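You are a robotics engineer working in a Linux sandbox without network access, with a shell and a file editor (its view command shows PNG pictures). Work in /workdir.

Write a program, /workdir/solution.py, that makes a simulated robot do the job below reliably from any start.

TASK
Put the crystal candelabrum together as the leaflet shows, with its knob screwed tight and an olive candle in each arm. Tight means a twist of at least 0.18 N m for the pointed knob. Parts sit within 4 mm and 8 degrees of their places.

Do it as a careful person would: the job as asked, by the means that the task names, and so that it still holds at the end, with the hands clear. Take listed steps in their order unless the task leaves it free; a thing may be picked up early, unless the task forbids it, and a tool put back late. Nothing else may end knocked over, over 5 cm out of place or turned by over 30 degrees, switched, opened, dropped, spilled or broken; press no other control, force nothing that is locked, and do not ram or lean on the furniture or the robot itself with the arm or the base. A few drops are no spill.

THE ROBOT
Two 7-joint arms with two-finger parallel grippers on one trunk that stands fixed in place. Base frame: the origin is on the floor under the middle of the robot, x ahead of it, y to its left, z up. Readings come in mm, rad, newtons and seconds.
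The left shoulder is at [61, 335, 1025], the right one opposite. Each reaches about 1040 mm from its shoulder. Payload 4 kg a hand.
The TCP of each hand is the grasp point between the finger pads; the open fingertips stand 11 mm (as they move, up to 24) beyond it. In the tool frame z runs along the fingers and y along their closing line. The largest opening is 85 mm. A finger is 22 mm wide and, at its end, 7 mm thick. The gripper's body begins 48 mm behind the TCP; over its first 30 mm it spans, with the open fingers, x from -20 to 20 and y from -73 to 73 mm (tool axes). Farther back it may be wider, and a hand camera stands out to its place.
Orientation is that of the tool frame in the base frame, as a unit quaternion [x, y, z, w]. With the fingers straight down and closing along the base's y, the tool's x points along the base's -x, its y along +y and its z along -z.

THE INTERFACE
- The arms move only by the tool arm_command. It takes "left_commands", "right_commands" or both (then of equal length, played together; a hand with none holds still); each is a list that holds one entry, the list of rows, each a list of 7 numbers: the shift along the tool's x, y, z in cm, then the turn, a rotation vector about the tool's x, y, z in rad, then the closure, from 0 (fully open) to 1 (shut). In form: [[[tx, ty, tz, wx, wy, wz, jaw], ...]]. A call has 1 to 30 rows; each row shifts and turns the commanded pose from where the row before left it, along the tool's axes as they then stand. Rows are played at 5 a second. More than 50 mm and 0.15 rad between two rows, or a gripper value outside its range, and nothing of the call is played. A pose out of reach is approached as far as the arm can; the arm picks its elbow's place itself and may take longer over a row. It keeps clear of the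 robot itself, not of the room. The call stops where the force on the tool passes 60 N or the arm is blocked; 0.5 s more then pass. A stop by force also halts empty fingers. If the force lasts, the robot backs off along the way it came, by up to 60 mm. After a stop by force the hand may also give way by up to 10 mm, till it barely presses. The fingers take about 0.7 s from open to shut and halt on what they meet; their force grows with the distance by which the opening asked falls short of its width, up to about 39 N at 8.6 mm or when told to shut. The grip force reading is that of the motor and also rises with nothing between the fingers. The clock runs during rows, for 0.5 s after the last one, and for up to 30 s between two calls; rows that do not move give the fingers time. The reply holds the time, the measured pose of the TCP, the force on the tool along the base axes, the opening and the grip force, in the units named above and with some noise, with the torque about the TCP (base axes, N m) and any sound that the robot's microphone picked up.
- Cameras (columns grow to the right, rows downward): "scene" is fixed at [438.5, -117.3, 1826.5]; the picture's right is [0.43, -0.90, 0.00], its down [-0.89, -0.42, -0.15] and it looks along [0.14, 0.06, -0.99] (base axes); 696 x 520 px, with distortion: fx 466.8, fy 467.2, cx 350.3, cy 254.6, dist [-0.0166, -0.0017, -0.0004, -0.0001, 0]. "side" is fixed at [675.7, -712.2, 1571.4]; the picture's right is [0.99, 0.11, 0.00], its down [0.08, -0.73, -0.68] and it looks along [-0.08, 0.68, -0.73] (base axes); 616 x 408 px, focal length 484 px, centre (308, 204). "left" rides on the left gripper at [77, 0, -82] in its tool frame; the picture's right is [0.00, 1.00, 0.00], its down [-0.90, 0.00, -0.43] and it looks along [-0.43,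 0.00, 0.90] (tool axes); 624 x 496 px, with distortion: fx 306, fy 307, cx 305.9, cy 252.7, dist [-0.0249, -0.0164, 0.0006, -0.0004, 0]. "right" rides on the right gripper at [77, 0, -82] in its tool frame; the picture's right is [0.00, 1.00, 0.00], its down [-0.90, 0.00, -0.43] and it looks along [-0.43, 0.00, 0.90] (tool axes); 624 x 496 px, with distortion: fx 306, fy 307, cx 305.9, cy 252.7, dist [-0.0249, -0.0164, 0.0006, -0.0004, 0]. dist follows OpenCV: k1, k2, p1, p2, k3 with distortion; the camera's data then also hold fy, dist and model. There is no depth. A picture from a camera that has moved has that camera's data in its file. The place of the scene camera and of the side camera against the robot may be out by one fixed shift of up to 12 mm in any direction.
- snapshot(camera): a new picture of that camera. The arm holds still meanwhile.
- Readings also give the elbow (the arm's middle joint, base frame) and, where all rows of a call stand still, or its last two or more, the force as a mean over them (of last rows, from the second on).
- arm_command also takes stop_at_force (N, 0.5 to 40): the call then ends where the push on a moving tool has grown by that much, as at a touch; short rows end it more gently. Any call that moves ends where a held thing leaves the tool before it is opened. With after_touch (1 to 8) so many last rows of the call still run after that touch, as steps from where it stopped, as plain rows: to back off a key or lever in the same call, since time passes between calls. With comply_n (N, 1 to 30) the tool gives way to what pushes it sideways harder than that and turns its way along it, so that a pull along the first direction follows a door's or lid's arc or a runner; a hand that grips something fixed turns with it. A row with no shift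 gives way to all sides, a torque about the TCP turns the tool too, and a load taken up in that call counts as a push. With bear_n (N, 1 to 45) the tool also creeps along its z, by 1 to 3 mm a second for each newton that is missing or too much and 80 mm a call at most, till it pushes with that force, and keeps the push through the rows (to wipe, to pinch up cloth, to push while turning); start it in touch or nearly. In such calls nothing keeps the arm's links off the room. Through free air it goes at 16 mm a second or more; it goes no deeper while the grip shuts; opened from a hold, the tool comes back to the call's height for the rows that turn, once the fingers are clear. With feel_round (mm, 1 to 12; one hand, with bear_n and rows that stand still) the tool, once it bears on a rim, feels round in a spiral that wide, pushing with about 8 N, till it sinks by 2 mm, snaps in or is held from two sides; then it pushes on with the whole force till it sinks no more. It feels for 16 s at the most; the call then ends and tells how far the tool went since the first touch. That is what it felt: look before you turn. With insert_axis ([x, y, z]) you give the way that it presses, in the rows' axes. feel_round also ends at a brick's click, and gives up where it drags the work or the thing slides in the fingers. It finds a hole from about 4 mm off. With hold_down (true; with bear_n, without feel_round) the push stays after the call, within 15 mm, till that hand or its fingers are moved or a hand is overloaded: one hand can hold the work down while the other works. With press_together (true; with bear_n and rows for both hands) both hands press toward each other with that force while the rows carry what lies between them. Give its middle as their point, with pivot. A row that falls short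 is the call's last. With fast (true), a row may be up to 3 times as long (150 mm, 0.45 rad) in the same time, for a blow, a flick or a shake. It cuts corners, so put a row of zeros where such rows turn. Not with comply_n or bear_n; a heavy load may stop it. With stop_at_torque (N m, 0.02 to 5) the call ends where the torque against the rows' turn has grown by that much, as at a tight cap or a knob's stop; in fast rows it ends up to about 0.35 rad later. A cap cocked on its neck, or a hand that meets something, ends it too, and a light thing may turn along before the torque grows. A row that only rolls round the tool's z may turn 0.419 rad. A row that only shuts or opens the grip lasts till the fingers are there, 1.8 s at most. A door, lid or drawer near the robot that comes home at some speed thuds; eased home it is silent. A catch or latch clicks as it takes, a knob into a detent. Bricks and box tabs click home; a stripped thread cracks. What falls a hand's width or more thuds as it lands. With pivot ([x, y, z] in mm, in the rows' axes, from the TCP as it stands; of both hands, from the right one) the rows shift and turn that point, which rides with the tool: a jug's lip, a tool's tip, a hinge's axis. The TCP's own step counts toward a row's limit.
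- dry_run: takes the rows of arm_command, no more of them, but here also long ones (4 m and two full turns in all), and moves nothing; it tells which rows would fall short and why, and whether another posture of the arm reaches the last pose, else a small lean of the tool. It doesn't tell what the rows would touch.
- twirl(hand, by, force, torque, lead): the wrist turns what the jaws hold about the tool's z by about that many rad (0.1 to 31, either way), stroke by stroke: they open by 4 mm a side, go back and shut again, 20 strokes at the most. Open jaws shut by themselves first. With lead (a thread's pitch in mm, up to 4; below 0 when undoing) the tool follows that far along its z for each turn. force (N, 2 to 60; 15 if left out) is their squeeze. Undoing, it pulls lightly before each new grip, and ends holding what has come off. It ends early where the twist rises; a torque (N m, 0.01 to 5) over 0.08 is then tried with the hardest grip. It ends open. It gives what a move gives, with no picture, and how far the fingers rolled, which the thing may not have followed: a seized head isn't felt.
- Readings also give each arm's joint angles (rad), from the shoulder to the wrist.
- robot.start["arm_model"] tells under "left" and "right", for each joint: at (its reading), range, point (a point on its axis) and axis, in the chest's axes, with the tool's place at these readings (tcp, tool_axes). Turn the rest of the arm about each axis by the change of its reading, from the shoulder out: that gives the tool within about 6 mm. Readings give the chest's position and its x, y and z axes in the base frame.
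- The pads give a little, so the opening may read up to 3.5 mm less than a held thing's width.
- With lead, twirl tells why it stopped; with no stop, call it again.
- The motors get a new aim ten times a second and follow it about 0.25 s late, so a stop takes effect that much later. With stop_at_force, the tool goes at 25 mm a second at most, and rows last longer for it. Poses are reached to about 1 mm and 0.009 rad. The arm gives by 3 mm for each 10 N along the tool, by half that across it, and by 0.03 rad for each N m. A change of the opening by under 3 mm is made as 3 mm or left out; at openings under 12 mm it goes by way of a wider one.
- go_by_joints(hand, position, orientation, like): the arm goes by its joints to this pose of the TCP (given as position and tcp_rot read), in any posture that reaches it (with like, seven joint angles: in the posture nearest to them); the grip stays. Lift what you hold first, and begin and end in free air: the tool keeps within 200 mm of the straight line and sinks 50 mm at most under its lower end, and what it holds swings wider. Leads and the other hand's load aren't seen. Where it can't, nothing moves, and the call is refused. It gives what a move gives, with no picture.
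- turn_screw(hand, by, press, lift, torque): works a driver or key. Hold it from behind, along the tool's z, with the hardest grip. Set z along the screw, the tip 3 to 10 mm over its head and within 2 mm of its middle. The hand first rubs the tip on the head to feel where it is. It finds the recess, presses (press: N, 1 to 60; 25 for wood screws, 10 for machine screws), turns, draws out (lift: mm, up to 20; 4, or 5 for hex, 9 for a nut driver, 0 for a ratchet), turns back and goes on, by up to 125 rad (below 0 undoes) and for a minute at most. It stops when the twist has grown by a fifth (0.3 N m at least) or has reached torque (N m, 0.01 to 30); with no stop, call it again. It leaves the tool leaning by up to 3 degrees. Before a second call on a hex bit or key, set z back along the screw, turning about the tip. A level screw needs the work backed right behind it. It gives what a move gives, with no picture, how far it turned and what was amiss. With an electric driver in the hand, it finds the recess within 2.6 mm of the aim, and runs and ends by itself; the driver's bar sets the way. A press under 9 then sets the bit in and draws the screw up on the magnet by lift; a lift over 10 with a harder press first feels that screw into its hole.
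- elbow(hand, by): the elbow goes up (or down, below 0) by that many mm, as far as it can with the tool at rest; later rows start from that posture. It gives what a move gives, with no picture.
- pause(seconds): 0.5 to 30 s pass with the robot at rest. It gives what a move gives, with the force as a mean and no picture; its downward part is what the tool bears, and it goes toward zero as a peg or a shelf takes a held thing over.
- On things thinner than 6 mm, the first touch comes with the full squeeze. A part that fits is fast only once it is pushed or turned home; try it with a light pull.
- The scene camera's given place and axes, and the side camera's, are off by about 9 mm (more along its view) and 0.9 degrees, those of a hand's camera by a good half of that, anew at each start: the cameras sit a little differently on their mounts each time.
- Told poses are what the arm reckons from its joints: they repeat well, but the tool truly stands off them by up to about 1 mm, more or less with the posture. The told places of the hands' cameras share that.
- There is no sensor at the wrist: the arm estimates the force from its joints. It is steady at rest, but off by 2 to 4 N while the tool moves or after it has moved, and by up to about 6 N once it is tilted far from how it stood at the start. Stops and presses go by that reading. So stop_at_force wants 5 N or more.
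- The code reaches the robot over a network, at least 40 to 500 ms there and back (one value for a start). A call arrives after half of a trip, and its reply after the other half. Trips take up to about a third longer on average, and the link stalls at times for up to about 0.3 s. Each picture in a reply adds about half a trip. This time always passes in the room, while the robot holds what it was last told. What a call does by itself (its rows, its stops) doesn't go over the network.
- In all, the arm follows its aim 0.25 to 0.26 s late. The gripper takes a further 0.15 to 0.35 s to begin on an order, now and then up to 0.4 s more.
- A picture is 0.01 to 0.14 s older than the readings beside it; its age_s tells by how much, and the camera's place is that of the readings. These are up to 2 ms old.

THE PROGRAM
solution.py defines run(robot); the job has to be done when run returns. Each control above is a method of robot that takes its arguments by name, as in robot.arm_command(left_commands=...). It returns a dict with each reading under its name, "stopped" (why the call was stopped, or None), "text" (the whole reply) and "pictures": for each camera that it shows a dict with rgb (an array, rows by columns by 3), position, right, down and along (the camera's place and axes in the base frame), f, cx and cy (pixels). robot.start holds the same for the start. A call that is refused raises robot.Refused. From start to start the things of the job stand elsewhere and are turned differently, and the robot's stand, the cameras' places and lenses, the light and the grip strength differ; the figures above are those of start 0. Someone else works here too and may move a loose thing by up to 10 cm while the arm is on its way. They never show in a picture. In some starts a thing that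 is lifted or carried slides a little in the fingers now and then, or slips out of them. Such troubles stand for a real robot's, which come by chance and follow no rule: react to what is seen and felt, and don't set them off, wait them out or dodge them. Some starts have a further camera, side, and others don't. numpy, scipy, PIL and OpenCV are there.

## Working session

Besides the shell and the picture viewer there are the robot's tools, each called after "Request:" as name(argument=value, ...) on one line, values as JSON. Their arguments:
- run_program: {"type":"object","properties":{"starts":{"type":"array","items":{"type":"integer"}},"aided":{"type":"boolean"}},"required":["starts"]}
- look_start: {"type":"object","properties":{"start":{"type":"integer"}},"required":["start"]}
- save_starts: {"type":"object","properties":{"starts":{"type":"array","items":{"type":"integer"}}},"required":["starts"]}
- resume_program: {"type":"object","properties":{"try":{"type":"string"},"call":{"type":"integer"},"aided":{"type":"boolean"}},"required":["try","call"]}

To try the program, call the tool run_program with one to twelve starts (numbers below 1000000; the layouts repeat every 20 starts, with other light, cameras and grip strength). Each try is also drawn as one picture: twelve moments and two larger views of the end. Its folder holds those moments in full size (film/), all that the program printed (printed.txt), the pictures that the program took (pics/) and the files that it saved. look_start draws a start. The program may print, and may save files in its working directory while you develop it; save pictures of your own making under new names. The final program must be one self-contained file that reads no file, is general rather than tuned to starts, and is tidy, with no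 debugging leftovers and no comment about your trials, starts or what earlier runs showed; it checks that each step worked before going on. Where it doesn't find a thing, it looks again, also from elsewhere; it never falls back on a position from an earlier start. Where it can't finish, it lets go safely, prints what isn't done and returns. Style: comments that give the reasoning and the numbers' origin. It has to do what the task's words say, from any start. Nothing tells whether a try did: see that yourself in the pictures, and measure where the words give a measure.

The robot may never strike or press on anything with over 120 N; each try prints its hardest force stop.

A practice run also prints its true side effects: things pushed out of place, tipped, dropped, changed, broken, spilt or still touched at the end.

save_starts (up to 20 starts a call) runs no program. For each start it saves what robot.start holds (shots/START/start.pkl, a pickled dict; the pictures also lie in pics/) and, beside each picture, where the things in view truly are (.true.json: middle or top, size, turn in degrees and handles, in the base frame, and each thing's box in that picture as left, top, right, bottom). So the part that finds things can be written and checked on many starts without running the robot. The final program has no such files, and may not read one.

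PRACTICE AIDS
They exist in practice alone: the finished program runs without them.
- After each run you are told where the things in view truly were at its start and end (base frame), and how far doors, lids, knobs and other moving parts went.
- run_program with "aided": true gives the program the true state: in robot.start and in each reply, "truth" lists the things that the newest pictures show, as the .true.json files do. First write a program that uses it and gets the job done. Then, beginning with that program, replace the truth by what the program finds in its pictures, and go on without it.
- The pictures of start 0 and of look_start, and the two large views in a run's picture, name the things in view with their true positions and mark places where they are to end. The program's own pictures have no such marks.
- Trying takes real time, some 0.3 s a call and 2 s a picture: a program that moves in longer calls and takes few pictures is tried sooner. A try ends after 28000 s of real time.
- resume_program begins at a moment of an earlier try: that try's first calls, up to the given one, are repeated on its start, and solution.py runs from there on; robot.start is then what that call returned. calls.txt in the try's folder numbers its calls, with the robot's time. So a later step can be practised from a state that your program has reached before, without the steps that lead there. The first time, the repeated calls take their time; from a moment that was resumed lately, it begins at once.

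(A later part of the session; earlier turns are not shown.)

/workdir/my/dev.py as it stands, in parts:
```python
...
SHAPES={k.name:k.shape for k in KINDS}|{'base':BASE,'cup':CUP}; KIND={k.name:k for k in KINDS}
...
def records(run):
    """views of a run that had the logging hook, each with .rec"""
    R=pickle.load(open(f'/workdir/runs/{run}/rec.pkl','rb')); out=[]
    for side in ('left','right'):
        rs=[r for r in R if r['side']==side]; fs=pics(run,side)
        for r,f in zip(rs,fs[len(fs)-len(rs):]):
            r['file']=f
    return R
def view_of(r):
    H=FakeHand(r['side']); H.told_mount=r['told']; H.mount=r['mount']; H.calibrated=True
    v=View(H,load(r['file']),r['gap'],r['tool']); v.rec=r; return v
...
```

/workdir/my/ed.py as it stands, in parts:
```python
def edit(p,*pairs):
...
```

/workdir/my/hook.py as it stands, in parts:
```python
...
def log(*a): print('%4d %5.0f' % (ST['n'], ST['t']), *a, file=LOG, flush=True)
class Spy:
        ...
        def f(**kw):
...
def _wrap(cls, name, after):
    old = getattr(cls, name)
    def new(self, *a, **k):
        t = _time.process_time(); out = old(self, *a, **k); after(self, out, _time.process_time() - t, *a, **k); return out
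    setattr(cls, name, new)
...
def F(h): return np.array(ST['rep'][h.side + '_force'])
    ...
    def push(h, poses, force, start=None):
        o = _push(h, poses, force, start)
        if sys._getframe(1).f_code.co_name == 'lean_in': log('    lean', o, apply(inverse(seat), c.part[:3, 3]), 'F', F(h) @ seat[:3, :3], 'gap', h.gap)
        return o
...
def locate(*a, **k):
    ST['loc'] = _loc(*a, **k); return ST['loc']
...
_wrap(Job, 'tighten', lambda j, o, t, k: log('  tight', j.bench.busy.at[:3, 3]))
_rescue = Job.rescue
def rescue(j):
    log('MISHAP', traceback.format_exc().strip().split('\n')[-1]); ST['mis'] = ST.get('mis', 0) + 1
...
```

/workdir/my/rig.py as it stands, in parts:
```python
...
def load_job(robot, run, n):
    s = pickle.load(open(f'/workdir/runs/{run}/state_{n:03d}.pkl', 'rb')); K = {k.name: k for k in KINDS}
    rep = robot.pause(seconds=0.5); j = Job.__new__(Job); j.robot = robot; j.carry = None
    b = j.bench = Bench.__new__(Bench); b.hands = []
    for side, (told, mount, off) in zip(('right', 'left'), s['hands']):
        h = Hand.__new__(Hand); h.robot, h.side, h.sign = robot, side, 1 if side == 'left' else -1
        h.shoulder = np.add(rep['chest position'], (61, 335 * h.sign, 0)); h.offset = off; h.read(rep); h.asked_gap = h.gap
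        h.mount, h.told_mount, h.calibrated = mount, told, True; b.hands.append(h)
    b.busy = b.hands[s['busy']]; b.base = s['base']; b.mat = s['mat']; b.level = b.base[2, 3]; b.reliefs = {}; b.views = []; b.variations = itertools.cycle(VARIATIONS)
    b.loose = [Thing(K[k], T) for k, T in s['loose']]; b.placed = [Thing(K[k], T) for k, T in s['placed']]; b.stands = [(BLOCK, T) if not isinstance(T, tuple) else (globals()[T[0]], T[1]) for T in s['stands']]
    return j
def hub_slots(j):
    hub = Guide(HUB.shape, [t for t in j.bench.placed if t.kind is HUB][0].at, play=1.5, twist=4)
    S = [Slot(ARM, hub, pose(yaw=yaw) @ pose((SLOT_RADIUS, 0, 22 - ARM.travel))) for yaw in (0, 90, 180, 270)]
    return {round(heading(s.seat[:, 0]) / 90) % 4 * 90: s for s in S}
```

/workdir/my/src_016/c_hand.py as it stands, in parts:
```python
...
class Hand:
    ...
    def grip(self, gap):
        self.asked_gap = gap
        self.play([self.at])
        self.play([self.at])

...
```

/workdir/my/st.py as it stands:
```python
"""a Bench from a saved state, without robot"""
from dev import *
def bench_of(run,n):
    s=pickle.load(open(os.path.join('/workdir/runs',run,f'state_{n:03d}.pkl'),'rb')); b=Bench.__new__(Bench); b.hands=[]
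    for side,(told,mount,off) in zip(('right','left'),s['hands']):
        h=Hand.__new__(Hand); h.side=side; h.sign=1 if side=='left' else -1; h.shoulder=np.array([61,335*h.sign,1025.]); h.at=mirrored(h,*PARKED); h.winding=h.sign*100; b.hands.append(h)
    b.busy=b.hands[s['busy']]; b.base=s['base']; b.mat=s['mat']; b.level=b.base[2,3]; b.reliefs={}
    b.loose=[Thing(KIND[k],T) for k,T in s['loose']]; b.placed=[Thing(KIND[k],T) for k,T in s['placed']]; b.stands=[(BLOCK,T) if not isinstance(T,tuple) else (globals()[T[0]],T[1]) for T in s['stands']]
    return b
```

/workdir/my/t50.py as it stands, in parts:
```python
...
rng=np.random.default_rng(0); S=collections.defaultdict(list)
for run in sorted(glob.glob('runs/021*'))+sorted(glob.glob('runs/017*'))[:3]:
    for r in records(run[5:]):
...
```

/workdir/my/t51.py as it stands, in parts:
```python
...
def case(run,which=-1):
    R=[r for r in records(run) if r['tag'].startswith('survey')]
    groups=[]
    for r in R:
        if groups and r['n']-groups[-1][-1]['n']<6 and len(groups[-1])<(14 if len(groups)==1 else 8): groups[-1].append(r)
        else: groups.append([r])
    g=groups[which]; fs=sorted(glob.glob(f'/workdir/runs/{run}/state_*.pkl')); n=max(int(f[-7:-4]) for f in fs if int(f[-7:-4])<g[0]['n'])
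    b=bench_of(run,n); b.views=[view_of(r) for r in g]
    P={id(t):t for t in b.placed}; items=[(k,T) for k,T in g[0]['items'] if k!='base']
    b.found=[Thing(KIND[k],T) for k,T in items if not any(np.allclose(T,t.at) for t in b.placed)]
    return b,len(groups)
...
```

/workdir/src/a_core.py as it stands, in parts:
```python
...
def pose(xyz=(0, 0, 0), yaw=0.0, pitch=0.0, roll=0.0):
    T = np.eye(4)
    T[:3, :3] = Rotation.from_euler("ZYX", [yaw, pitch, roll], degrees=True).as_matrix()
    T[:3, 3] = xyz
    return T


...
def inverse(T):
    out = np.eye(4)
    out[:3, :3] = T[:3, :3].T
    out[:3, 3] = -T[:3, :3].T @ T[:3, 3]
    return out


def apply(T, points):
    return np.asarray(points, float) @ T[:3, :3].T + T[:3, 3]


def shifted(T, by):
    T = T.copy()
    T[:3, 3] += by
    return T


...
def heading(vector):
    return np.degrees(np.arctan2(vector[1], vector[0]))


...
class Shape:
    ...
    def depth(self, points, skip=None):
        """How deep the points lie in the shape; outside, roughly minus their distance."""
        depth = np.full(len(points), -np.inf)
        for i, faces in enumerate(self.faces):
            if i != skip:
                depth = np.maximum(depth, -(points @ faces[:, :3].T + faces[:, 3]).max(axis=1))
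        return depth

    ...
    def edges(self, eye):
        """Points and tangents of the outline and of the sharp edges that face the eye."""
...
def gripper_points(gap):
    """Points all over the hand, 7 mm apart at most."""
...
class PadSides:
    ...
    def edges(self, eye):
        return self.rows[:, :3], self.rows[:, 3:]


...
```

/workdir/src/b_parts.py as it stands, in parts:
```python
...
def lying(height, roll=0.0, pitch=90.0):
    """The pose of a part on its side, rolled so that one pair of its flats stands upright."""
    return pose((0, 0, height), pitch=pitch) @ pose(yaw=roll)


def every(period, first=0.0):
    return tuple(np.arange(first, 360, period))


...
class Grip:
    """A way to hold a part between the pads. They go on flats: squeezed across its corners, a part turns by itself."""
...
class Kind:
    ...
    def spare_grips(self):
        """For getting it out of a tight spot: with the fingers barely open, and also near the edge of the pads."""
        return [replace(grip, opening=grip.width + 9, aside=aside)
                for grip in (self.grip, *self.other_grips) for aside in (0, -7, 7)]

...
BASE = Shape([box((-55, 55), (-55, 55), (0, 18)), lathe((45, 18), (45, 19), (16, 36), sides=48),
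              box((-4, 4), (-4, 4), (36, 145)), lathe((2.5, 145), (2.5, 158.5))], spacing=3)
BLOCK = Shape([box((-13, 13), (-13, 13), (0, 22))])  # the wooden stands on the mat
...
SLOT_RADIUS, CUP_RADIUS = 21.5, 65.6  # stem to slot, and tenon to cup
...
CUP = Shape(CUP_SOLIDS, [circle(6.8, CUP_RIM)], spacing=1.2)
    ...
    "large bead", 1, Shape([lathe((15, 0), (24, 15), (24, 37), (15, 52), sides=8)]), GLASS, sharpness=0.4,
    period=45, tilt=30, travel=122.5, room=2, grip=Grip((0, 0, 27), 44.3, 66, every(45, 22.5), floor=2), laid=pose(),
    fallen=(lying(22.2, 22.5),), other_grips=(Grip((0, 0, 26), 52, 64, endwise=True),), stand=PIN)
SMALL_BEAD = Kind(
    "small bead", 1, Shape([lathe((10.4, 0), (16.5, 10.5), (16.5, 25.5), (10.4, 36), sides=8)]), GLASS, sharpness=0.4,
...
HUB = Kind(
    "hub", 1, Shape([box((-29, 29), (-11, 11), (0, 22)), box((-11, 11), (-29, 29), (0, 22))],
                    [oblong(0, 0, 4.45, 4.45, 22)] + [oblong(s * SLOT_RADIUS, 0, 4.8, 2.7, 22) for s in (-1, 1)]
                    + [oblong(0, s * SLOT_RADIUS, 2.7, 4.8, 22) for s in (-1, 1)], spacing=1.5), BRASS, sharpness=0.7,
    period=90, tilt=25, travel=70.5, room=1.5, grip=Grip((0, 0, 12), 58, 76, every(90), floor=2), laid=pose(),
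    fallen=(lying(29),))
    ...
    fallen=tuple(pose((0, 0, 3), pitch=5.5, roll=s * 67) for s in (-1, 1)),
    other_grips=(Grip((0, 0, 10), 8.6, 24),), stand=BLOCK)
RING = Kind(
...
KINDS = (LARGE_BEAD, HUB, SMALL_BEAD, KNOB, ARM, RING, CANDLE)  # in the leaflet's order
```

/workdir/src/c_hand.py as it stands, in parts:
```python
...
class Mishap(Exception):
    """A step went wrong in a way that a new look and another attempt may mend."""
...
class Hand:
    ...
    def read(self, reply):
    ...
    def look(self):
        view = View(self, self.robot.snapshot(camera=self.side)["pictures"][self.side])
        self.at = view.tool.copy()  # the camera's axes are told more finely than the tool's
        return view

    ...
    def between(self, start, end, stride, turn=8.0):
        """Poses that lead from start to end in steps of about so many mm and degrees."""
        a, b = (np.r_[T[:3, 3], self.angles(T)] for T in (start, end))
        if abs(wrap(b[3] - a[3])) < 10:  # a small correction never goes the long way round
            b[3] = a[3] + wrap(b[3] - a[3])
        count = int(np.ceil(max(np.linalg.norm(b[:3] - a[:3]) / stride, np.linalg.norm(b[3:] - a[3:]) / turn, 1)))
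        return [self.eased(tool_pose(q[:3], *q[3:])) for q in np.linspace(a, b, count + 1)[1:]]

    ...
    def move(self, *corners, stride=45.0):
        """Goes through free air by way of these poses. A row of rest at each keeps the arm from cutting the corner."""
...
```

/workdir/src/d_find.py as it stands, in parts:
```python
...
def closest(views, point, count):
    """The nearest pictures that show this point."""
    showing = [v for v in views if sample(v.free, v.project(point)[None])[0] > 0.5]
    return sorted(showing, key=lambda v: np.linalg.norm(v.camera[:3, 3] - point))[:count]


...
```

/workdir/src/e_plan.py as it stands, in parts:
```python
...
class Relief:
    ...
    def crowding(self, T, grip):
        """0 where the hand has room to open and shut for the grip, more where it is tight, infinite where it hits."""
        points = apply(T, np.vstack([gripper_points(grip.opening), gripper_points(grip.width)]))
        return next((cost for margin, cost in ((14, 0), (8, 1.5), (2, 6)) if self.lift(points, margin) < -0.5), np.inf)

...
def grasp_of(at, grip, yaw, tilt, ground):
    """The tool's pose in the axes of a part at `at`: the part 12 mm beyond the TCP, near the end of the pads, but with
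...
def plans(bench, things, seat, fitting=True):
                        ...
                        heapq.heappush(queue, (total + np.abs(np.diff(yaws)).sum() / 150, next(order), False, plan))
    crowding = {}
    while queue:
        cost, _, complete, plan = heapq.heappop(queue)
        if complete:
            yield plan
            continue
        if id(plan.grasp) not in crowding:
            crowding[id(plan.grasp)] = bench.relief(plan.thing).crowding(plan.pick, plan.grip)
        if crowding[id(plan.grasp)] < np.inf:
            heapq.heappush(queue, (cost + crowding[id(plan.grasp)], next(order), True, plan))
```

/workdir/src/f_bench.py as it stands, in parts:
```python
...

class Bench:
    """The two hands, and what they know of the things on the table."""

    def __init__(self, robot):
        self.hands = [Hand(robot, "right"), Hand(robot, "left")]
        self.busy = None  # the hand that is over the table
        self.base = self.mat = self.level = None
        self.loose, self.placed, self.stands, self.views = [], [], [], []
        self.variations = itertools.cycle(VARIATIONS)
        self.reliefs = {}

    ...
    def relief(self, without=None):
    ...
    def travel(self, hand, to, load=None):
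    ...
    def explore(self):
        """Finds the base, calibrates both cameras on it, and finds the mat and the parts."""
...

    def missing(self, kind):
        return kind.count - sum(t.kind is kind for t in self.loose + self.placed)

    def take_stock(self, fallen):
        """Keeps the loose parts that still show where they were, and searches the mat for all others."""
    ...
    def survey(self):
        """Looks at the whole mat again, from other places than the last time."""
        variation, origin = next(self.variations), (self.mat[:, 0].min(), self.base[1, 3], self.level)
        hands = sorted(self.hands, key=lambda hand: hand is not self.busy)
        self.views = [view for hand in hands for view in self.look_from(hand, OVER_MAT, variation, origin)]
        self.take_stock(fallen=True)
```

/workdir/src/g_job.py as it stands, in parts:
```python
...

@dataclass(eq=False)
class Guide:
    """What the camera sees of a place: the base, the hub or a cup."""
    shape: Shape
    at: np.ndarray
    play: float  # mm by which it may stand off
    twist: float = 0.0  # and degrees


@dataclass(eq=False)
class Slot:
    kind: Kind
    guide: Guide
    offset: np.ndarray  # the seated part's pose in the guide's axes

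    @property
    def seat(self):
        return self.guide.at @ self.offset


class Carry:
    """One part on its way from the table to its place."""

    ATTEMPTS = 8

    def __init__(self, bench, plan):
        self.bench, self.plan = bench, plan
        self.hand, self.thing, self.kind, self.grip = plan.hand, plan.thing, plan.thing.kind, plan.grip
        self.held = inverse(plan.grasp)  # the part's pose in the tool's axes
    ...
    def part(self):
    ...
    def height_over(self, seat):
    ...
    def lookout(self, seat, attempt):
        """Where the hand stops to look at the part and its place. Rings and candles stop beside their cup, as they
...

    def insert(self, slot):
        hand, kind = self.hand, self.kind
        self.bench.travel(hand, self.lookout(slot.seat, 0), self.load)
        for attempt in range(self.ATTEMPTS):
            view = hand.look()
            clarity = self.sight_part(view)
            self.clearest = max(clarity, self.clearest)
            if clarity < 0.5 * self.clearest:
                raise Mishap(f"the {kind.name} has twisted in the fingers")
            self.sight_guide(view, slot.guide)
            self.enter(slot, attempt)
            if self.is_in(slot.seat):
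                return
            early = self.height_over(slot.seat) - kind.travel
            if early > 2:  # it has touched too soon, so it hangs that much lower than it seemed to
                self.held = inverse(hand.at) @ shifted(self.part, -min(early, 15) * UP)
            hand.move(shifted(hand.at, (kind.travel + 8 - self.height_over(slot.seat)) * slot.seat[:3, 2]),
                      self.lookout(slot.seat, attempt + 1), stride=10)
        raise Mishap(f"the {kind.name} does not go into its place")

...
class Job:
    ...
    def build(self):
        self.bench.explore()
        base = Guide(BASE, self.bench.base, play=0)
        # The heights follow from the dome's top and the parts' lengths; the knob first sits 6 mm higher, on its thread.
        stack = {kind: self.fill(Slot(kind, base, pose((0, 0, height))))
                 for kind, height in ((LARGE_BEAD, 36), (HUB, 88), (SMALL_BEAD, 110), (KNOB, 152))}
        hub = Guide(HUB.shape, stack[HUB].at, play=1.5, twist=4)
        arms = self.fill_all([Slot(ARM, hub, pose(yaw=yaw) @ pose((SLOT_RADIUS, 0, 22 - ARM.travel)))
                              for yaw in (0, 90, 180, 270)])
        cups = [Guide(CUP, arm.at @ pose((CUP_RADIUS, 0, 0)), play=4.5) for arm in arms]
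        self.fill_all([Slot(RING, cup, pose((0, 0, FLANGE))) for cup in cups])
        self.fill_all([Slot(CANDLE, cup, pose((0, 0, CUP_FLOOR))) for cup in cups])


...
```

```bash
cd /workdir; cat my/dev.py; cat my/mc1.py; cat my/mock.py | head -150; cat my/build.sh
```

```text
import sys,glob,json,os,time,pickle; sys.path.insert(0,'/workdir/my')
for _f in sorted(glob.glob('/workdir/src/[a-z]_*.py')): exec(compile(open(_f).read(),_f,'exec'))
from geo import load
from zoom import tile
from rect import hcat,vcat
np.set_printoptions(suppress=True,precision=2,linewidth=200)
SHAPES={k.name:k.shape for k in KINDS}|{'base':BASE,'cup':CUP}; KIND={k.name:k for k in KINDS}
class FakeHand:
    def __init__(s,side,run=None):
        s.side=side; s.calibrated=False
        T=np.eye(4); a=np.radians(25.35); T[:3,:3]=np.array([[0,1,0],[-np.cos(a),0,-np.sin(a)],[-np.sin(a),0,np.cos(a)]]).T; T[:3,3]=[77,0,-82]
        s.told_mount=T; s.mount=T.copy()
_View=View
def View(hand,pic,gap,tool=None):
    hand.gap=gap; hand.at=camera_pose(pic)@inverse(hand.told_mount); v=_View(hand,pic)
    if tool is not None: v.tool=tool.copy()
    return v
def pics(run,side): return sorted(glob.glob(f'/workdir/runs/{run}/pics/*_{side}.png'))
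def records(run):
    """views of a run that had the logging hook, each with .rec"""
    R=pickle.load(open(f'/workdir/runs/{run}/rec.pkl','rb')); out=[]
    for side in ('left','right'):
        rs=[r for r in R if r['side']==side]; fs=pics(run,side)
        for r,f in zip(rs,fs[len(fs)-len(rs):]):
            r['file']=f
    return R
def view_of(r):
    H=FakeHand(r['side']); H.told_mount=r['told']; H.mount=r['mount']; H.calibrated=True
    v=View(H,load(r['file']),r['gap'],r['tool']); v.rec=r; return v
def show(view,items,s=3,pad=20,box_=None,gain=1.25,free=False,dots=True):
    """items: (shape, T in base[, behind, masked])"""
    U=[view.edges(it[0],inverse(view.camera)@it[1],*it[2:])[1] for it in items]; uv=np.vstack(U) if U else np.zeros((0,2))
    if box_ is None and not len(uv): box_=(0,0,624/s,496/s)
    x0,y0,x1,y1=box_ if box_ else (*np.maximum(uv.min(0)-pad,0),*np.minimum(uv.max(0)+pad,[624,496]))
    im=(255*(np.clip(view.rgb,0,255)/255)**(1/gain))[:,:,::-1].astype(np.uint8).copy()
    if free: im[...,2]=np.where(view.free>0,im[...,2],np.minimum(im[...,2].astype(int)+50,255))
    o=cv2.warpAffine(im,np.array([[s,0,-x0*s],[0,s,-y0*s]],float),(max(10,int((x1-x0)*s)),max(10,int((y1-y0)*s))),flags=cv2.INTER_CUBIC)
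    for k,u in enumerate(U if dots else []):
      for p in (u-[x0,y0])*s:
        if np.all(abs(p)<5000): cv2.circle(o,(int(round(p[0]*8)),int(round(p[1]*8))),7,((0,255,0),(255,0,255))[k%2],-1,cv2.LINE_AA,3)
    return o
def label(im,t): cv2.putText(im,t,(2,12),0,0.42,(0,255,255),1); return im
"""is a moved hub / knob always pickable?  mc1.py kind n seed"""
from st import *
kind=KIND[sys.argv[1]]; N=int(sys.argv[2]); rng=np.random.default_rng(int(sys.argv[3]))
f=[f for f in sorted(glob.glob('/workdir/my/mockstate/*.pkl')) if pickle.load(open(f,'rb'))['kind']==kind.name][0]
b=bench_of('/workdir/my/mockstate',int(f[-7:-4])); t=[x for x in b.loose if x.kind is kind][0]; T0=t.at.copy()
seat=b.base@pose((0,0,88 if kind is HUB else 152)); j=Job.__new__(Job); j.bench=b
others=b.solids(t); res=[]
while len(res)<N:
    a=rng.uniform(0,7); r=rng.uniform(30,100); T=pose(T0[:3,3]+(r*np.cos(a),r*np.sin(a),0),rng.uniform(0,360))
    P=apply(T,np.vstack([kind.shape.points,kind.shape.corners]))
    if T[0,3]<535 or max(S.depth(apply(inverse(A),P)).max() for S,A in others)>-2: continue
    t.at=T; t0=time.time(); p=next(plans(b,[t],seat),None); how='direct'
    if p is None:
        how='NONE'
        if any(plans(b,[t],t.at,fitting=False)):
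            how='NOPLACE'
            for at in itertools.islice(j.open_places(t,seat),25):
                p=next(plans(b,[t],at,False),None)
                if p: how='move'; break
    res.append(how); print(how,T[:2,3].round(),round(heading(T[:,0])),'' if p is None else (p.hand.side,p.hand.angles(p.pick).round(),p.grip.aside,p.grip.opening,b.relief(t).crowding(p.pick,p.grip)),'%.1fs'%(time.time()-t0),flush=True)
print({h:res.count(h) for h in set(res)})
"""Kinematic stand-in for the robot, only for finding coding errors. usage: mock.py [seed] [drop:<kind>...]"""
import sys,os; D='/tmp/mock'+(sys.argv[1] if len(sys.argv)>1 else '0'); os.makedirs(D,exist_ok=True); os.chdir(D)
exec(compile(open('/workdir/solution.py').read(),'solution.py','exec'))
rng=np.random.default_rng(int(sys.argv[1]) if len(sys.argv)>1 else 0); DROP=[a[5:].replace('_',' ') for a in sys.argv if a.startswith('drop:')]
Z=745; a_=np.radians(25.35); TOLD=np.eye(4); TOLD[:3,:3]=np.array([[0,1,0],[-np.cos(a_),0,-np.sin(a_)],[-np.sin(a_),0,np.cos(a_)]]).T; TOLD[:3,3]=[77,0,-82]
BT=pose((605,-10,Z),-90)
W=[[k,pose((x,y,Z),-90)@k.laid] for k,ps in ((LARGE_BEAD,[(670,125)]),(HUB,[(575,125)]),(SMALL_BEAD,[(660,-135)]),(KNOB,[(575,-135)]),(ARM,[(x,304.5) for x in (565,627,689,751)]),(RING,[(x,y) for x in (710,792) for y in (-220,-315)]),(CANDLE,[(x,y) for x in (560,625) for y in (-230,-310)])) for x,y in ps]
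FIX=[(box((-12.5,12.5),(-12.5,12.5),(0,22))+(*T[:2,3],Z),(170,130,90)) for k,T in W if k.stand]+[(lathe((9,0),(9,4))+T[:3,3],(170,130,90)) for k,T in W if k is RING]
FIX+=[(apply(BT,s),(180,178,172) if i==0 else (170,110,40)) for i,s in enumerate(BASE.solids)]
@cache
def tris(key):
    h=ConvexHull(np.frombuffer(key).reshape(-1,3)); return h.simplices,h.equations[:,:3]
class R:
    class Refused(Exception): pass
    def __init__(s):
        s.T={'left':tool_pose((440,134,1042),0),'right':tool_pose((432,-156,1068),0)}; s.yaw={'left':0.,'right':0.}; s.gap={'left':85.3,'right':85.3}; s.held={}; s.d={'left':0,'right':0}; s.inside=False; s.t=0; s.turned=0
        s.m={k:TOLD@step(rng.normal(size=6)*[3,3,5,.4,.4,.4]) for k in s.T}; s.start=s.rep(); s.start['pictures']={k:s.pic(k) for k in s.T}
    def rep(s,stopped=None):
        d={'stopped':stopped,'text':'time','time':s.t,'chest position':[0,0,1025]}
        for k,T in s.T.items():
            sg=1 if k=='left' else -1; el=np.array([61,335*sg,1400.]); az=heading(T[:3,3]-WRIST*T[:3,2]-el); j=180-sg*(s.yaw[k]-az)
            if abs(j)>178: print('!!! j7',k,j)
            d.update({k+'_position':T[:3,3].round(1).tolist(),k+'_tcp_rot':Rotation.from_matrix(T[:3,:3]).as_quat().round(3).tolist(),k+'_finger_gap':round(s.gap[k],1),k+'_wrist_torque':[0,0,0],k+'_force':[0,0,0],k+'_gripper_force':0,k+'_elbow':el,k+'_joint angles':[0]*6+[np.radians(j)]})
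        return d
    def pic(s,k):
        C=s.T[k]@s.m[k]; Ci=inverse(C); im=np.full((496,624,3),(190,175,150),np.uint8)
        def px(P): q=apply(Ci,P); return (np.clip(q[:,:2]/np.maximum(q[:,2:],1)*306+(306,252),-2000,2000)*16).round().astype(np.int32)
        for x in np.linspace(519,870,5)[:-1]:
            for y in np.linspace(-371,352,9)[:-1]: cv2.fillConvexPoly(im,px(oblong(x+44,y+45,45,46,Z)),(55,62,80),8,4)
        P=[(S,c,False,[]) for S,c in FIX]+[(apply(s.T[k],S),(35,35,35),False,[]) for S in finger_solids(s.gap[k])]
        for kind,T in W:
            for i,S in enumerate(kind.shape.solids):
                L=[apply(T,circle(6.7,71)+(65.6,0,0))] if kind is ARM and i==0 else [apply(T,oblong(0,0,4.45,4.45,22))] if kind is HUB else []
                P.append((apply(T,S),(105,108,50) if kind is CANDLE else (170,110,40),kind.colour==GLASS,L if T[2,2]>.8 else []))
        for S,c,glass,L in sorted(P,key=lambda p:-np.linalg.norm(p[0].mean(0)-C[:3,3])-(1000 if p[0][:,2].max()<Z+19 else 500 if len(p[0])==144 else -40 if p[1]==(105,108,50) else 0)):
            if glass: continue
            t,n=tris(S.tobytes()); uv=px(S)
            for tt,nn in zip(t,n):
                if nn@(C[:3,3]-S[tt[0]])>0: cv2.fillConvexPoly(im,uv[tt],tuple(float(v) for v in np.array(c)*(.75+.25*nn[2]+.1*nn[0])),8,4)
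            for l in L: cv2.fillConvexPoly(im,px(l),(60,30,10),8,4)
        for kind,T in W:
            if kind.colour==GLASS:
                p,t=kind.shape.edges(inverse(T)[:3]@C[:,3]); S=apply(T,kind.shape.corners); o=im.copy(); cv2.fillConvexPoly(o,cv2.convexHull(px(S)),(110,120,140),8,4); [cv2.fillConvexPoly(o,px(S)[tt],tuple(float(v) for v in np.array((110,120,140))*(1+.5*np.sin(40*nn.sum()))),8,4) for tt,nn in zip(*tris(S.tobytes())) if nn@(C[:3,3]-S[tt[0]])>0]; [cv2.polylines(o,[px(S)[tt]],True,(20,25,40),1,8,4) for tt in tris(S.tobytes())[0][::3] if kind is not RING]; im=cv2.addWeighted(im,.7,o,.3,0)
        g=s.gap[k]/2; tip=fingertip(s.gap[k])
        for sg in (-1,1): cv2.fillConvexPoly(im,px(apply(s.T[k],[[11,sg*(g+a),tip-b] for a,b in ((1.65,3.9),(6.85,3.9),(6.85,38.5),(1.65,38.5))])),(120,120,120),8,4)
        im=np.clip(cv2.GaussianBlur(im,(0,0),.6)+rng.normal(size=im.shape)*1.5,0,255).astype(np.uint8); Ct=s.T[k]@TOLD
        cv2.imwrite('pic_%03d_%s.png'%(ST['n']+1,k),im[...,::-1])
        return dict(rgb=im,position=Ct[:3,3],right=Ct[:3,0],down=Ct[:3,1],along=Ct[:3,2],f=306,cx=306,cy=252)
    def snapshot(s,camera): s.t+=.3; return {'pictures':{camera:s.pic(camera)},'time':s.t,'text':''}
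    def dry_run(s,**kw):
        (key,rows),=kw.items(); k=key.split('_')[0]; T=s.T[k]; assert len(rows[0])<=30
        for r in rows[0]:
            T=T@step([*np.array(r[:3])*10,*np.degrees(r[3:6])])
            if np.linalg.norm(T[:3,3]-WRIST*T[:3,2]-(61,335*(1 if k=='left' else -1),1025))>735: return {'text':'would fall short','stopped':None}
        return {'text':'every row is in reach','stopped':None}
    def floor(s,kind,T):
        if T[2,2]<-.8: T=T@pose((0,0,kind.shape.corners[:,2].max()),roll=180)
        if T[2,2]<.95: return Z-apply(T,kind.shape.corners)[:,2].min()
        seats=[BT@pose((0,0,{LARGE_BEAD:36,HUB:88,SMALL_BEAD:110,KNOB:152}[kind]))] if kind.count==1 else [BT@pose(yaw=y)@pose((21.5,0,90.7)) for y in range(0,360,90)] if kind is ARM else [A@pose((65.6,0,46 if kind is RING else 49)) for k,A in W if k is ARM]
        for S in seats:
            o=apply(inverse(S),T[:3,3]); e=np.hypot(*o[:2])
            if e<12: s.inside=o[2]<kind.travel and (s.inside or e<1.2); return (0 if s.inside else kind.travel)-o[2]
        return Z-T[2,3]
    def arm_command(s,stop_at_force=None,feel_round=None,bear_n=None,insert_axis=None,**kw):
        (key,rows),=kw.items(); k=key.split('_')[0]; assert 0<len(rows[0])<=30; s.t+=.8; d0=s.d[k]
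        for r in rows[0]:
            assert np.linalg.norm(r[:3])<=5 and np.linalg.norm(r[3:6])<=.15 and 0<=r[6]<=1,r
            s.T[k]=shifted(s.T[k],-s.d[k]*UP); s.d[k]=0; y0=tool_angles(s.T[k])[0]; s.T[k]=s.T[k]@step([*np.array(r[:3])*10,*np.degrees(r[3:6])]); s.yaw[k]+=wrap(tool_angles(s.T[k])[0]-y0); s.t+=.2; want=85.3*(1-r[6]); T=s.T[k]
            if np.linalg.norm(T[:3,3]-WRIST*T[:3,2]-(61,335*(1 if k=='left' else -1),1025))>733: print('!!! reach',T[:3,3])
            if k in s.held:
                w,G=s.held[k]; w[1]=T@G
                if want>s.gap[k]:
                    del s.held[k]; s.gap[k]=want
                    if w[0] is ARM and w[1][2,2]>.8: w[1]=w[1]@pose(pitch=2)
                    continue
                if w[0].name in DROP and apply(w[1],w[0].shape.corners)[:,2].min()>Z+70:
                    DROP.remove(w[0].name); kind=w[0]; del s.held[k]; s.gap[k]=0
                    for _ in range(999):
                        A=pose((*np.clip(w[1][:2,3]+rng.normal(size=2)*60,(560,-330),(830,310)),Z),rng.uniform(0,360))@kind.rest(rng.integers(1,len(kind.fallen)+1) if kind.fallen else 0); P=apply(A,kind.shape.points)
                        if all(np.linalg.norm(P[:,None,:2]-(S.min(0)+S.max(0))[:2]/2,axis=2).min()>np.ptp(S[:,:2],axis=0).max()*.7+3 for S in [f[0] for f in FIX]+[apply(x[1],x[0].shape.corners) for x in W if x is not w and x[1][2,3]<Z+20]): break
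                    w[1]=A; print('DROPPED',kind.name,apply(A,kind.shape.middle),heading(A[:,2])); return s.rep('the held thing left the tool')
                d=s.floor(*w)
                if d>0:
                    s.T[k]=shifted(T,d*UP); w[1]=s.T[k]@G; s.d[k]=d
                    if stop_at_force and 1.2*(d-d0)>stop_at_force: s.d[k]=0; return s.rep('touch')
            elif want<s.gap[k]:
                s.gap[k]=want
                for w,g in [(w,g) for w in W for g in (w[0].grip,*w[0].spare_grips)]:
                    o=apply(inverse(T)@w[1],g.point)
                    if want<g.width and abs(o[0])<16 and abs(o[1])<8 and 0<o[2]<32 and g.endwise==(abs(T[:3,1]@w[1][:3,2])>.7): w[1]=shifted(w[1],-o[1]*T[:3,1]); s.held[k]=(w,inverse(T)@w[1]); s.gap[k]=g.width; break
            else: s.gap[k]=want
            P=apply(T,gripper_points(round(s.gap[k])))
            for shape,A in [(BASE,BT)]+[(x[0].shape,x[1]) for x in W if x is not s.held.get(k,[0])[0]]:
                if P[:,2].min()<Z+270 and np.linalg.norm(A[:2,3]-T[:2,3])<230:
                    Q=P[(P[:,2]<apply(A,shape.corners)[:,2].max())&(np.linalg.norm(P[:,:2]-A[:2,3],axis=1)<135)]
                    if len(Q) and shape.depth(apply(inverse(A),Q)).max()>1.5: print('!!! collision at',T[:3,3],'with',A[:3,3])
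        return s.rep()
    def twirl(s,hand,**kw):
        s.t+=60; s.turned+=1; d=-2*UP*(s.turned<4); s.T[hand]=shifted(s.T[hand],d); s.held.pop(hand,None); s.gap[hand]=34; W[3][1]=shifted(W[3][1],d)
        return s.rep('the twist at the wrist rose to the torque asked for' if s.turned>2 else None)|{'fingers rolled':15. if s.turned<4 else 0.}
run(R())
#!/bin/bash
cd /workdir; if [ "$1" = final ]; then cat src/[a-z]_*.py > solution.py; else cat src/[a-z]_*.py my/hook.py "${@:2}" > solution.py; fi; python3 -c "import solution" && wc -l solution.py
```

```bash
cd /workdir; cat > my/t52.py <<'EOF'
"""base visibility in lookout pictures"""
from st import *
import collections
rng=np.random.default_rng(0); S=collections.defaultdict(list)
for run in sorted(glob.glob('runs/021*')):
    ns=sorted(int(f[-7:-4]) for f in glob.glob(run+'/state_*.pkl'))
    for r in records(run[5:]):
        if r['tag'].startswith('sight') and len(r['items'])==2:
            v=view_of(r); (k,P),(g,G)=r['items']; b=bench_of(run[5:],max(n for n in ns if n<r['n']))
            behind=[t.solid for t in b.placed]+[(SHAPES[k],P)]
            n=v.edges(BASE,inverse(v.camera)@b.base,behind)[3].sum()
            t0=time.process_time(); at,sc=locate([v],BASE,b.base,24,10,[2,2,0,0,0,2],behind); t0=time.process_time()-t0
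            near=locate([v],BASE,b.base,1.5,0,[1,1,0,0,0,1],behind)[1]
            a=rng.uniform(0,7); off=[]
            for d in (6,12,60):
                W=shifted(b.base@pose(yaw=rng.uniform(-5,5)),(d*np.cos(a),d*np.sin(a),0))
                a2,s2=locate([v],BASE,W,24,10,[2,2,0,0,0,2],behind)
                off+=[locate([v],BASE,W,1.5,0,[1,1,0,0,0,1],behind)[1],s2,np.linalg.norm((a2-b.base)[:3,3])]
            S[k].append([n,near,sc,np.linalg.norm((at-b.base)[:3,3]),abs(heading(at[:,0])-heading(b.base[:,0])),t0]+off)
print('n near wide dist dyaw t | near6 wide6 err6 | 12.. | 60..')
for k,v in S.items():
    print(k,len(v))
    for p in (0,50,100): print('   ',np.percentile(v,p,axis=0))
EOF
time python3 my/t52.py
```

```text
n near wide dist dyaw t | near6 wide6 err6 | 12.. | 60..
large bead 6
    [34.    0.8   0.81  0.43  0.    0.03  0.38  0.48  0.47  0.13  0.46  0.51 -0.01 -0.01 30.  ]
    [39.    0.84  0.84  0.72  0.08  0.03  0.47  0.83  0.88  0.18  0.8   1.51  0.02  0.09 36.91]
    [45.    0.99  0.99  2.41  0.16  0.03  0.85  0.99  2.61  0.41  0.99 25.52  0.26  0.29 72.72]
hub 6
    [131.     0.96   0.96   0.56   0.     0.04   0.96   0.96   0.57   0.25   0.96   0.57  -0.1   -0.12  28.43]
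    [138.5    0.97   0.97   1.02   0.05   0.04   0.96   0.97   1.     0.29   0.97   1.    -0.06   0.06  54.99]
    [149.     0.97   0.97   2.56   0.48   0.05   0.97   0.97   2.57   0.46   0.97   2.57  -0.05   0.27  76.13]
small bead 6
    [214.45   0.86   0.86   0.86   0.05   0.06   0.86   0.86   0.88   0.23   0.86   0.91  -0.11   0.09  27.72]
    [247.45   0.88   0.87   1.03   0.16   0.06   0.88   0.87   1.04   0.27   0.88   1.01  -0.02   0.2   38.67]
    [282.96   0.92   0.92   1.99   0.34   0.07   0.92   0.92   1.97   0.4    0.92   1.98   0.03   0.28  74.66]
knob 6
    [208.25   0.87   0.87   0.64   0.05   0.05   0.56   0.87   0.63   0.21   0.87   0.64  -0.05   0.12  33.94]
    [232.23   0.89   0.89   1.12   0.15   0.06   0.87   0.89   1.13   0.38   0.89   1.13   0.04   0.19  43.35]
    [289.05   0.91   0.91   2.06   0.16   0.06   0.9    0.91   2.05   0.46   0.91   2.08   0.08   0.29  53.01]
arm 30
    [156.26   0.9    0.9    0.27   0.01   0.05   0.48   0.9    0.27   0.17   0.9    0.27  -0.11  -0.03  26.83]
    [221.79   0.94   0.94   1.25   0.21   0.07   0.93   0.94   1.27   0.38   0.93   1.26  -0.01   0.15  42.49]
    [269.21   0.98   0.98   2.11   0.61   0.11   0.98   0.98   2.11   0.55   0.98   2.14   0.3    0.34  80.92]
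ring 20
    [112.31   0.83   0.83   0.27   0.01   0.06   0.4    0.83   0.28   0.1    0.83   0.29  -0.11  -0.01  26.44]
    [170.44   0.9    0.9    1.39   0.22   0.07   0.86   0.9    1.41   0.3    0.9    1.41  -0.     0.11  45.76]
    [217.5    0.94   0.94   3.38   0.72   0.09   0.93   0.94   3.38   0.47   0.94   3.39   0.19   0.32  75.74]
candle 20
    [91.88  0.89  0.89  0.34  0.01  0.06  0.54  0.89  0.35  0.09  0.89  0.35 -0.17 -0.07 31.08]
    [176.39   0.92   0.92   1.2    0.15   0.08   0.92   0.92   1.19   0.37   0.92   1.19  -0.01   0.14  41.  ]
    [228.15   0.95   0.95   3.16   0.73   0.1    0.96   0.95   3.16   0.48   0.95   3.14   0.13   0.29  82.63]
real	0m31.394s
user	0m32.455s
sys	0m0.775s
```

```bash
cd /workdir/my; python3 - <<'EOF'
from ed import edit
edit('src/g_job.py',
(("@dataclass(eq=False)\nclass Guide:", "class Carry:"), ""),
("""        self.bench.travel(hand, self.lookout(slot.seat, 0), self.load)
        for attempt in range(self.ATTEMPTS):
            view = hand.look()
""", """        self.bench.travel(hand, self.lookout(slot.seat, 0), self.load)
        for attempt in range(self.ATTEMPTS):
            view = hand.look()
            if self.bench.follow_base([view], [(kind.shape, self.part)]):
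                self.bench.travel(hand, self.lookout(slot.seat, attempt), self.load)
                view = hand.look()
"""),
(("            hand.move(shifted(hand.at, (kind.travel + 8 - self.height_over(slot.seat))", "        raise Mishap(f\"the {kind.name} does not go into"),
"""            if not self.withdraw(slot.seat):
                return
            hand.move(self.lookout(slot.seat, attempt + 1), stride=10)
"""),
("""    def insert(self, slot):
""", """    def withdraw(self, seat):
        \"\"\"Draws the part back, and tells whether it came. One that sticks is well inside and only needs to be let go;
        a harder pull would drag the base along.\"\"\"
        hand, mouth = self.hand, self.kind.travel
        out = shifted(hand.at, (mouth + 8 - self.height_over(seat)) * seat[:3, 2])
        return not hand.push(hand.between(hand.at, out, 5), 12) or self.height_over(seat) > mouth - 5

    def insert(self, slot):
"""),
("""        self.bench.explore()
        base = Guide(BASE, self.bench.base, play=0)
""", """        bench = self.bench
        bench.explore()
        base = bench.add_guide(BASE, bench.base, play=0)
"""),
("hub = Guide(HUB.shape,", "hub = bench.add_guide(HUB.shape,"),
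("cups = [Guide(CUP,", "cups = [bench.add_guide(CUP,"),
)
edit('src/f_bench.py',
("class Bench:\n", '''@dataclass(eq=False)
class Guide:
    """What the camera sees of a place: the base, the hub or a cup."""
    shape: Shape
    at: np.ndarray
    play: float  # mm by which it may stand off
    twist: float  # and degrees


@dataclass(eq=False)
class Slot:
    kind: Kind
    guide: Guide
    offset: np.ndarray  # the seated part's pose in the guide's axes

    @property
    def seat(self):
        return self.guide.at @ self.offset


class Bench:
'''),
("self.loose, self.placed, self.stands, self.views = [], [], [], []", "self.loose, self.placed, self.guides, self.stands, self.views = [], [], [], [], []"),
("""    def missing(self, kind):
""", """    def add_guide(self, shape, at, play, twist=0.0):
        self.guides.append(Guide(shape, at, play, twist))
        return self.guides[-1]

    def follow_base(self, views, held=()):
        \"\"\"Tells whether the base has been pushed; if so, all that is on it moves along.

        The base scores 0.8 or more where it is, and there one picture places it within 3.5 mm and 1 degree.\"\"\"
        behind = [t.solid for t in self.placed] + list(held)
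        for steps, turn in (([0], 10), (range(-80, 81, 40), 45)):
            at, score = max((locate(views, BASE, shifted(self.base, by), 24, turn, [2, 2, 0, 0, 0, 2], behind)
                             for by in itertools.product(steps, steps, [0])), key=lambda fit: fit[1])
            if score > 0.7:
                break
        motion = at @ inverse(self.base)
        if score <= 0.7 or np.linalg.norm((at - self.base)[:, 3]) < 4.5 and abs(heading(motion[:, 0])) < 2:
            return False
        self.base = at
        for rider in self.placed + self.guides:
            rider.at = motion @ rider.at
        return True

    def missing(self, kind):
"""),
("""        self.take_stock(fallen=True)""", """        self.follow_base(closest(self.views, self.base[:3, 3], 4))
        self.take_stock(fallen=True)"""),
)
edit('src/b_parts.py',
("""laid=pose(),
    fallen=(lying(29),))""", """laid=pose(),
    fallen=(lying(29),),
    other_grips=tuple(Grip(apply(pose(yaw=a), (23, 0, 12)), 22, 40, (a + 90, a + 270)) for a in every(90)))"""),
("""    other_grips=(Grip((0, 0, 10), 8.6, 24),), stand=BLOCK)""",
"""    other_grips=(Grip((CUP_RADIUS, 0, 58), 19.2, 42, every(180, 67.5) + every(180, 112.5)), Grip((0, 0, 10), 8.6, 24)),
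    stand=BLOCK)"""),
)
edit('src/e_plan.py',
("""            crowding[id(plan.grasp)] = bench.relief(plan.thing).crowding(plan.pick, plan.grip)
""", """            fouls = kind.shape.depth(apply(plan.grasp, gripper_points(plan.grip.opening))).max() > 0
            crowding[id(plan.grasp)] = np.inf if fouls else bench.relief(plan.thing).crowding(plan.pick, plan.grip)
"""))
EOF
cd /workdir; sed -i 's/b.loose=\[Thing(KIND\[k\],T)/b.guides=[]; b.loose=[Thing(KIND[k],T)/' my/st.py; sed -i 's/b.reliefs = {}; b.views = \[\]/b.reliefs = {}; b.guides = []; b.views = []/; s/Guide(HUB.shape, \[t for/j.bench.add_guide(HUB.shape, [t for/' my/rig.py
cat > my/t53.py <<'EOF'
from st import *
for kind in KINDS:
    for g in [kind.grip]+kind.spare_grips[::3][1:]:
        bad=[t for t in range(-180,180,5) if kind.shape.depth(apply(grasp_of(pose(),g,g.flats[0],t,-100),gripper_points(g.opening))).max()>0]
        print(kind.name,np.round(g.point),g.opening,g.flats[0],[t for t in bad if abs(t)<=100])
EOF
python3 my/t53.py; (python3 my/mc1.py hub 300 1 | grep -v ^direct | tail -32)
```

```text
large bead [ 0  0 27] 66 22.5 []
large bead [ 0  0 26] 61 0 []
hub [ 0  0 12] 76 0.0 []
hub [23.  0. 12.] 31 90.0 [-100, -95, -85, -80, -75, -70, -65, -60, -55, -50, -45, -40, -35, -30, -25, -20, -15, -10, 10, 15, 20, 25, 30, 35, 40, 45, 50, 55, 60, 65, 70, 75, 80, 85, 90, 95, 100]
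hub [ 0. 23. 12.] 31 180.0 [-100, -95, -85, -80, -75, -70, -65, -60, -55, -50, -45, -40, -35, -30, -25, -20, -15, -10, 10, 15, 20, 25, 30, 35, 40, 45, 50, 55, 60, 65, 70, 75, 80, 85, 90, 95, 100]
hub [-23.   0.  12.] 31 270.0 [-100, -95, -85, -80, -75, -70, -65, -60, -55, -50, -45, -40, -35, -30, -25, -20, -15, -10, 10, 15, 20, 25, 30, 35, 40, 45, 50, 55, 60, 65, 70, 75, 80, 85, 90, 95, 100]
hub [ -0. -23.  12.] 31 360.0 [-100, -95, -85, -80, -75, -70, -65, -60, -55, -50, -45, -40, -35, -30, -25, -20, -15, -10, 10, 15, 20, 25, 30, 35, 40, 45, 50, 55, 60, 65, 70, 75, 80, 85, 90, 95, 100]
small bead [ 0  0 18] 52 22.5 []
small bead [ 0  0 18] 45 0 []
knob [ 0  0 12] 46 15 []
knob [0 0 8] 35.2 15 []
arm [66.  0. 58.] 42 22.5 []
arm [66.  0. 58.] 28.2 67.5 [-65, -60, -55, -40, -35, -30, -25, -20, -15, -10, 10, 15, 20, 25, 30, 35, 40, 55, 60, 65, 100]
arm [ 0  0 10] 17.6 0 [-55, -50, -45, -40, -35, -30, -25, -20, -15, -10, -5, 0, 10, 15, 20, 25, 30, 35, 40, 45, 50, 55]
ring [0 0 5] 66 15 []
candle [ 0  0 85] 36 0.0 []
candle [ 0  0 20] 21.9 0.0 [-25, -20, -15, -10, -5, 0, 5, 10, 15, 20, 25]
candle [ 0  0 55] 21.9 0.0 [-20, -15, -10, -5, 0, 5, 10, 15, 20]
move [579. 199.] -70 ('left', array([110.,   0.,   0.]), 0, 31, 1.5) 1.9s
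move [590.  77.] 48 ('left', array([228.,  10.,   0.]), 0, 31, 0) 3.8s
move [597. 184.] 135 ('left', array([225.,  20.,   0.]), -7, 31, 0) 2.4s
move [587. 186.] 139 ('left', array([229.,  20.,   0.]), -7, 31, 0) 1.4s
move [603.  81.] 130 ('left', array([220.,  10.,   0.]), 0, 31, 0) 4.8s
move [609. 197.] 142 ('left', array([232.,  20.,   0.]), -7, 31, 0) 1.5s
move [603. 207.] 108 ('left', array([288.,  20.,   0.]), -7, 31, 0) 1.8s
move [595. 216.] -10 ('left', array([80., -5.,  0.]), 0, 31, 6) 1.6s
move [578.  79.] -146 ('right', array([-236.,    5.,    0.]), 0, 31, 0) 4.2s
move [637. 200.] -64 ('left', array([116.,   0.,   0.]), 7, 31, 1.5) 1.6s
move [635.  78.] -140 ('left', array([40.,  5.,  0.]), 0, 31, 0) 3.9s
move [640.  88.] -151 ('left', array([29., 10.,  0.]), 0, 31, 6) 4.2s
move [621.  82.] -41 ('right', array([-221.,   25.,    0.]), -7, 31, 0) 4.4s
move [604.  76.] -45 ('left', array([225.,  10.,   0.]), 0, 31, 0) 5.0s
{'direct': 286, 'move': 14}
```

```bash
cd /workdir; python3 - <<'EOF'
s=open('my/hook.py').read()
s=s.replace("_rescue = Job.rescue\n","""def _follow(b, o, t, views, held=()):
    if o or t > 1.5: log('  FOLLOW', o, b.base[:3, 3], heading(b.base[:, 0]), '%.1fs' % t)
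_wrap(Bench, 'follow_base', _follow)
_wrap(Carry, 'withdraw', lambda c, o, t, seat: log('  withdraw', o, apply(inverse(seat), c.part[:3, 3]), 'F', F(c.hand)))
_rescue = Job.rescue
""")
open('my/hook.py','w').write(s)
EOF
my/build.sh dev; time python3 my/mock.py 1 2>&1 | tail -5; grep -c . /tmp/mock1/log.txt; grep -E "MISHAP|FOLLOW|withdraw" /tmp/mock1/log.txt | head -20
```

```text
1732 solution.py
done: the candelabrum is together
242
 148   458   withdraw True [ 5.1  1.9 22.9] F [0 0 0]
 181   506   withdraw True [ 4.9 -2.1 22.7] F [0 0 0]
 193   524   withdraw True [ 4.9 -2.1 22.8] F [0 0 0]
 205   540   withdraw True [ 6.5 -2.  22.8] F [0 0 0]
 239   593   withdraw True [ 4.9  2.  22.8] F [0 0 0]
 271   643   withdraw True [ 4.9 -2.1 22.8] F [0 0 0]
 283   660   withdraw True [ 5.  -2.1 22.8] F [0 0 0]
 295   677   withdraw True [ 4.6 -0.5 22.8] F [0 0 0]
real	0m32.900s
user	0m36.332s
sys	0m0.468s
```

```bash
cd /workdir; rm -rf my/src_024; cp -r src my/src_024
```

```text
(no output)
```

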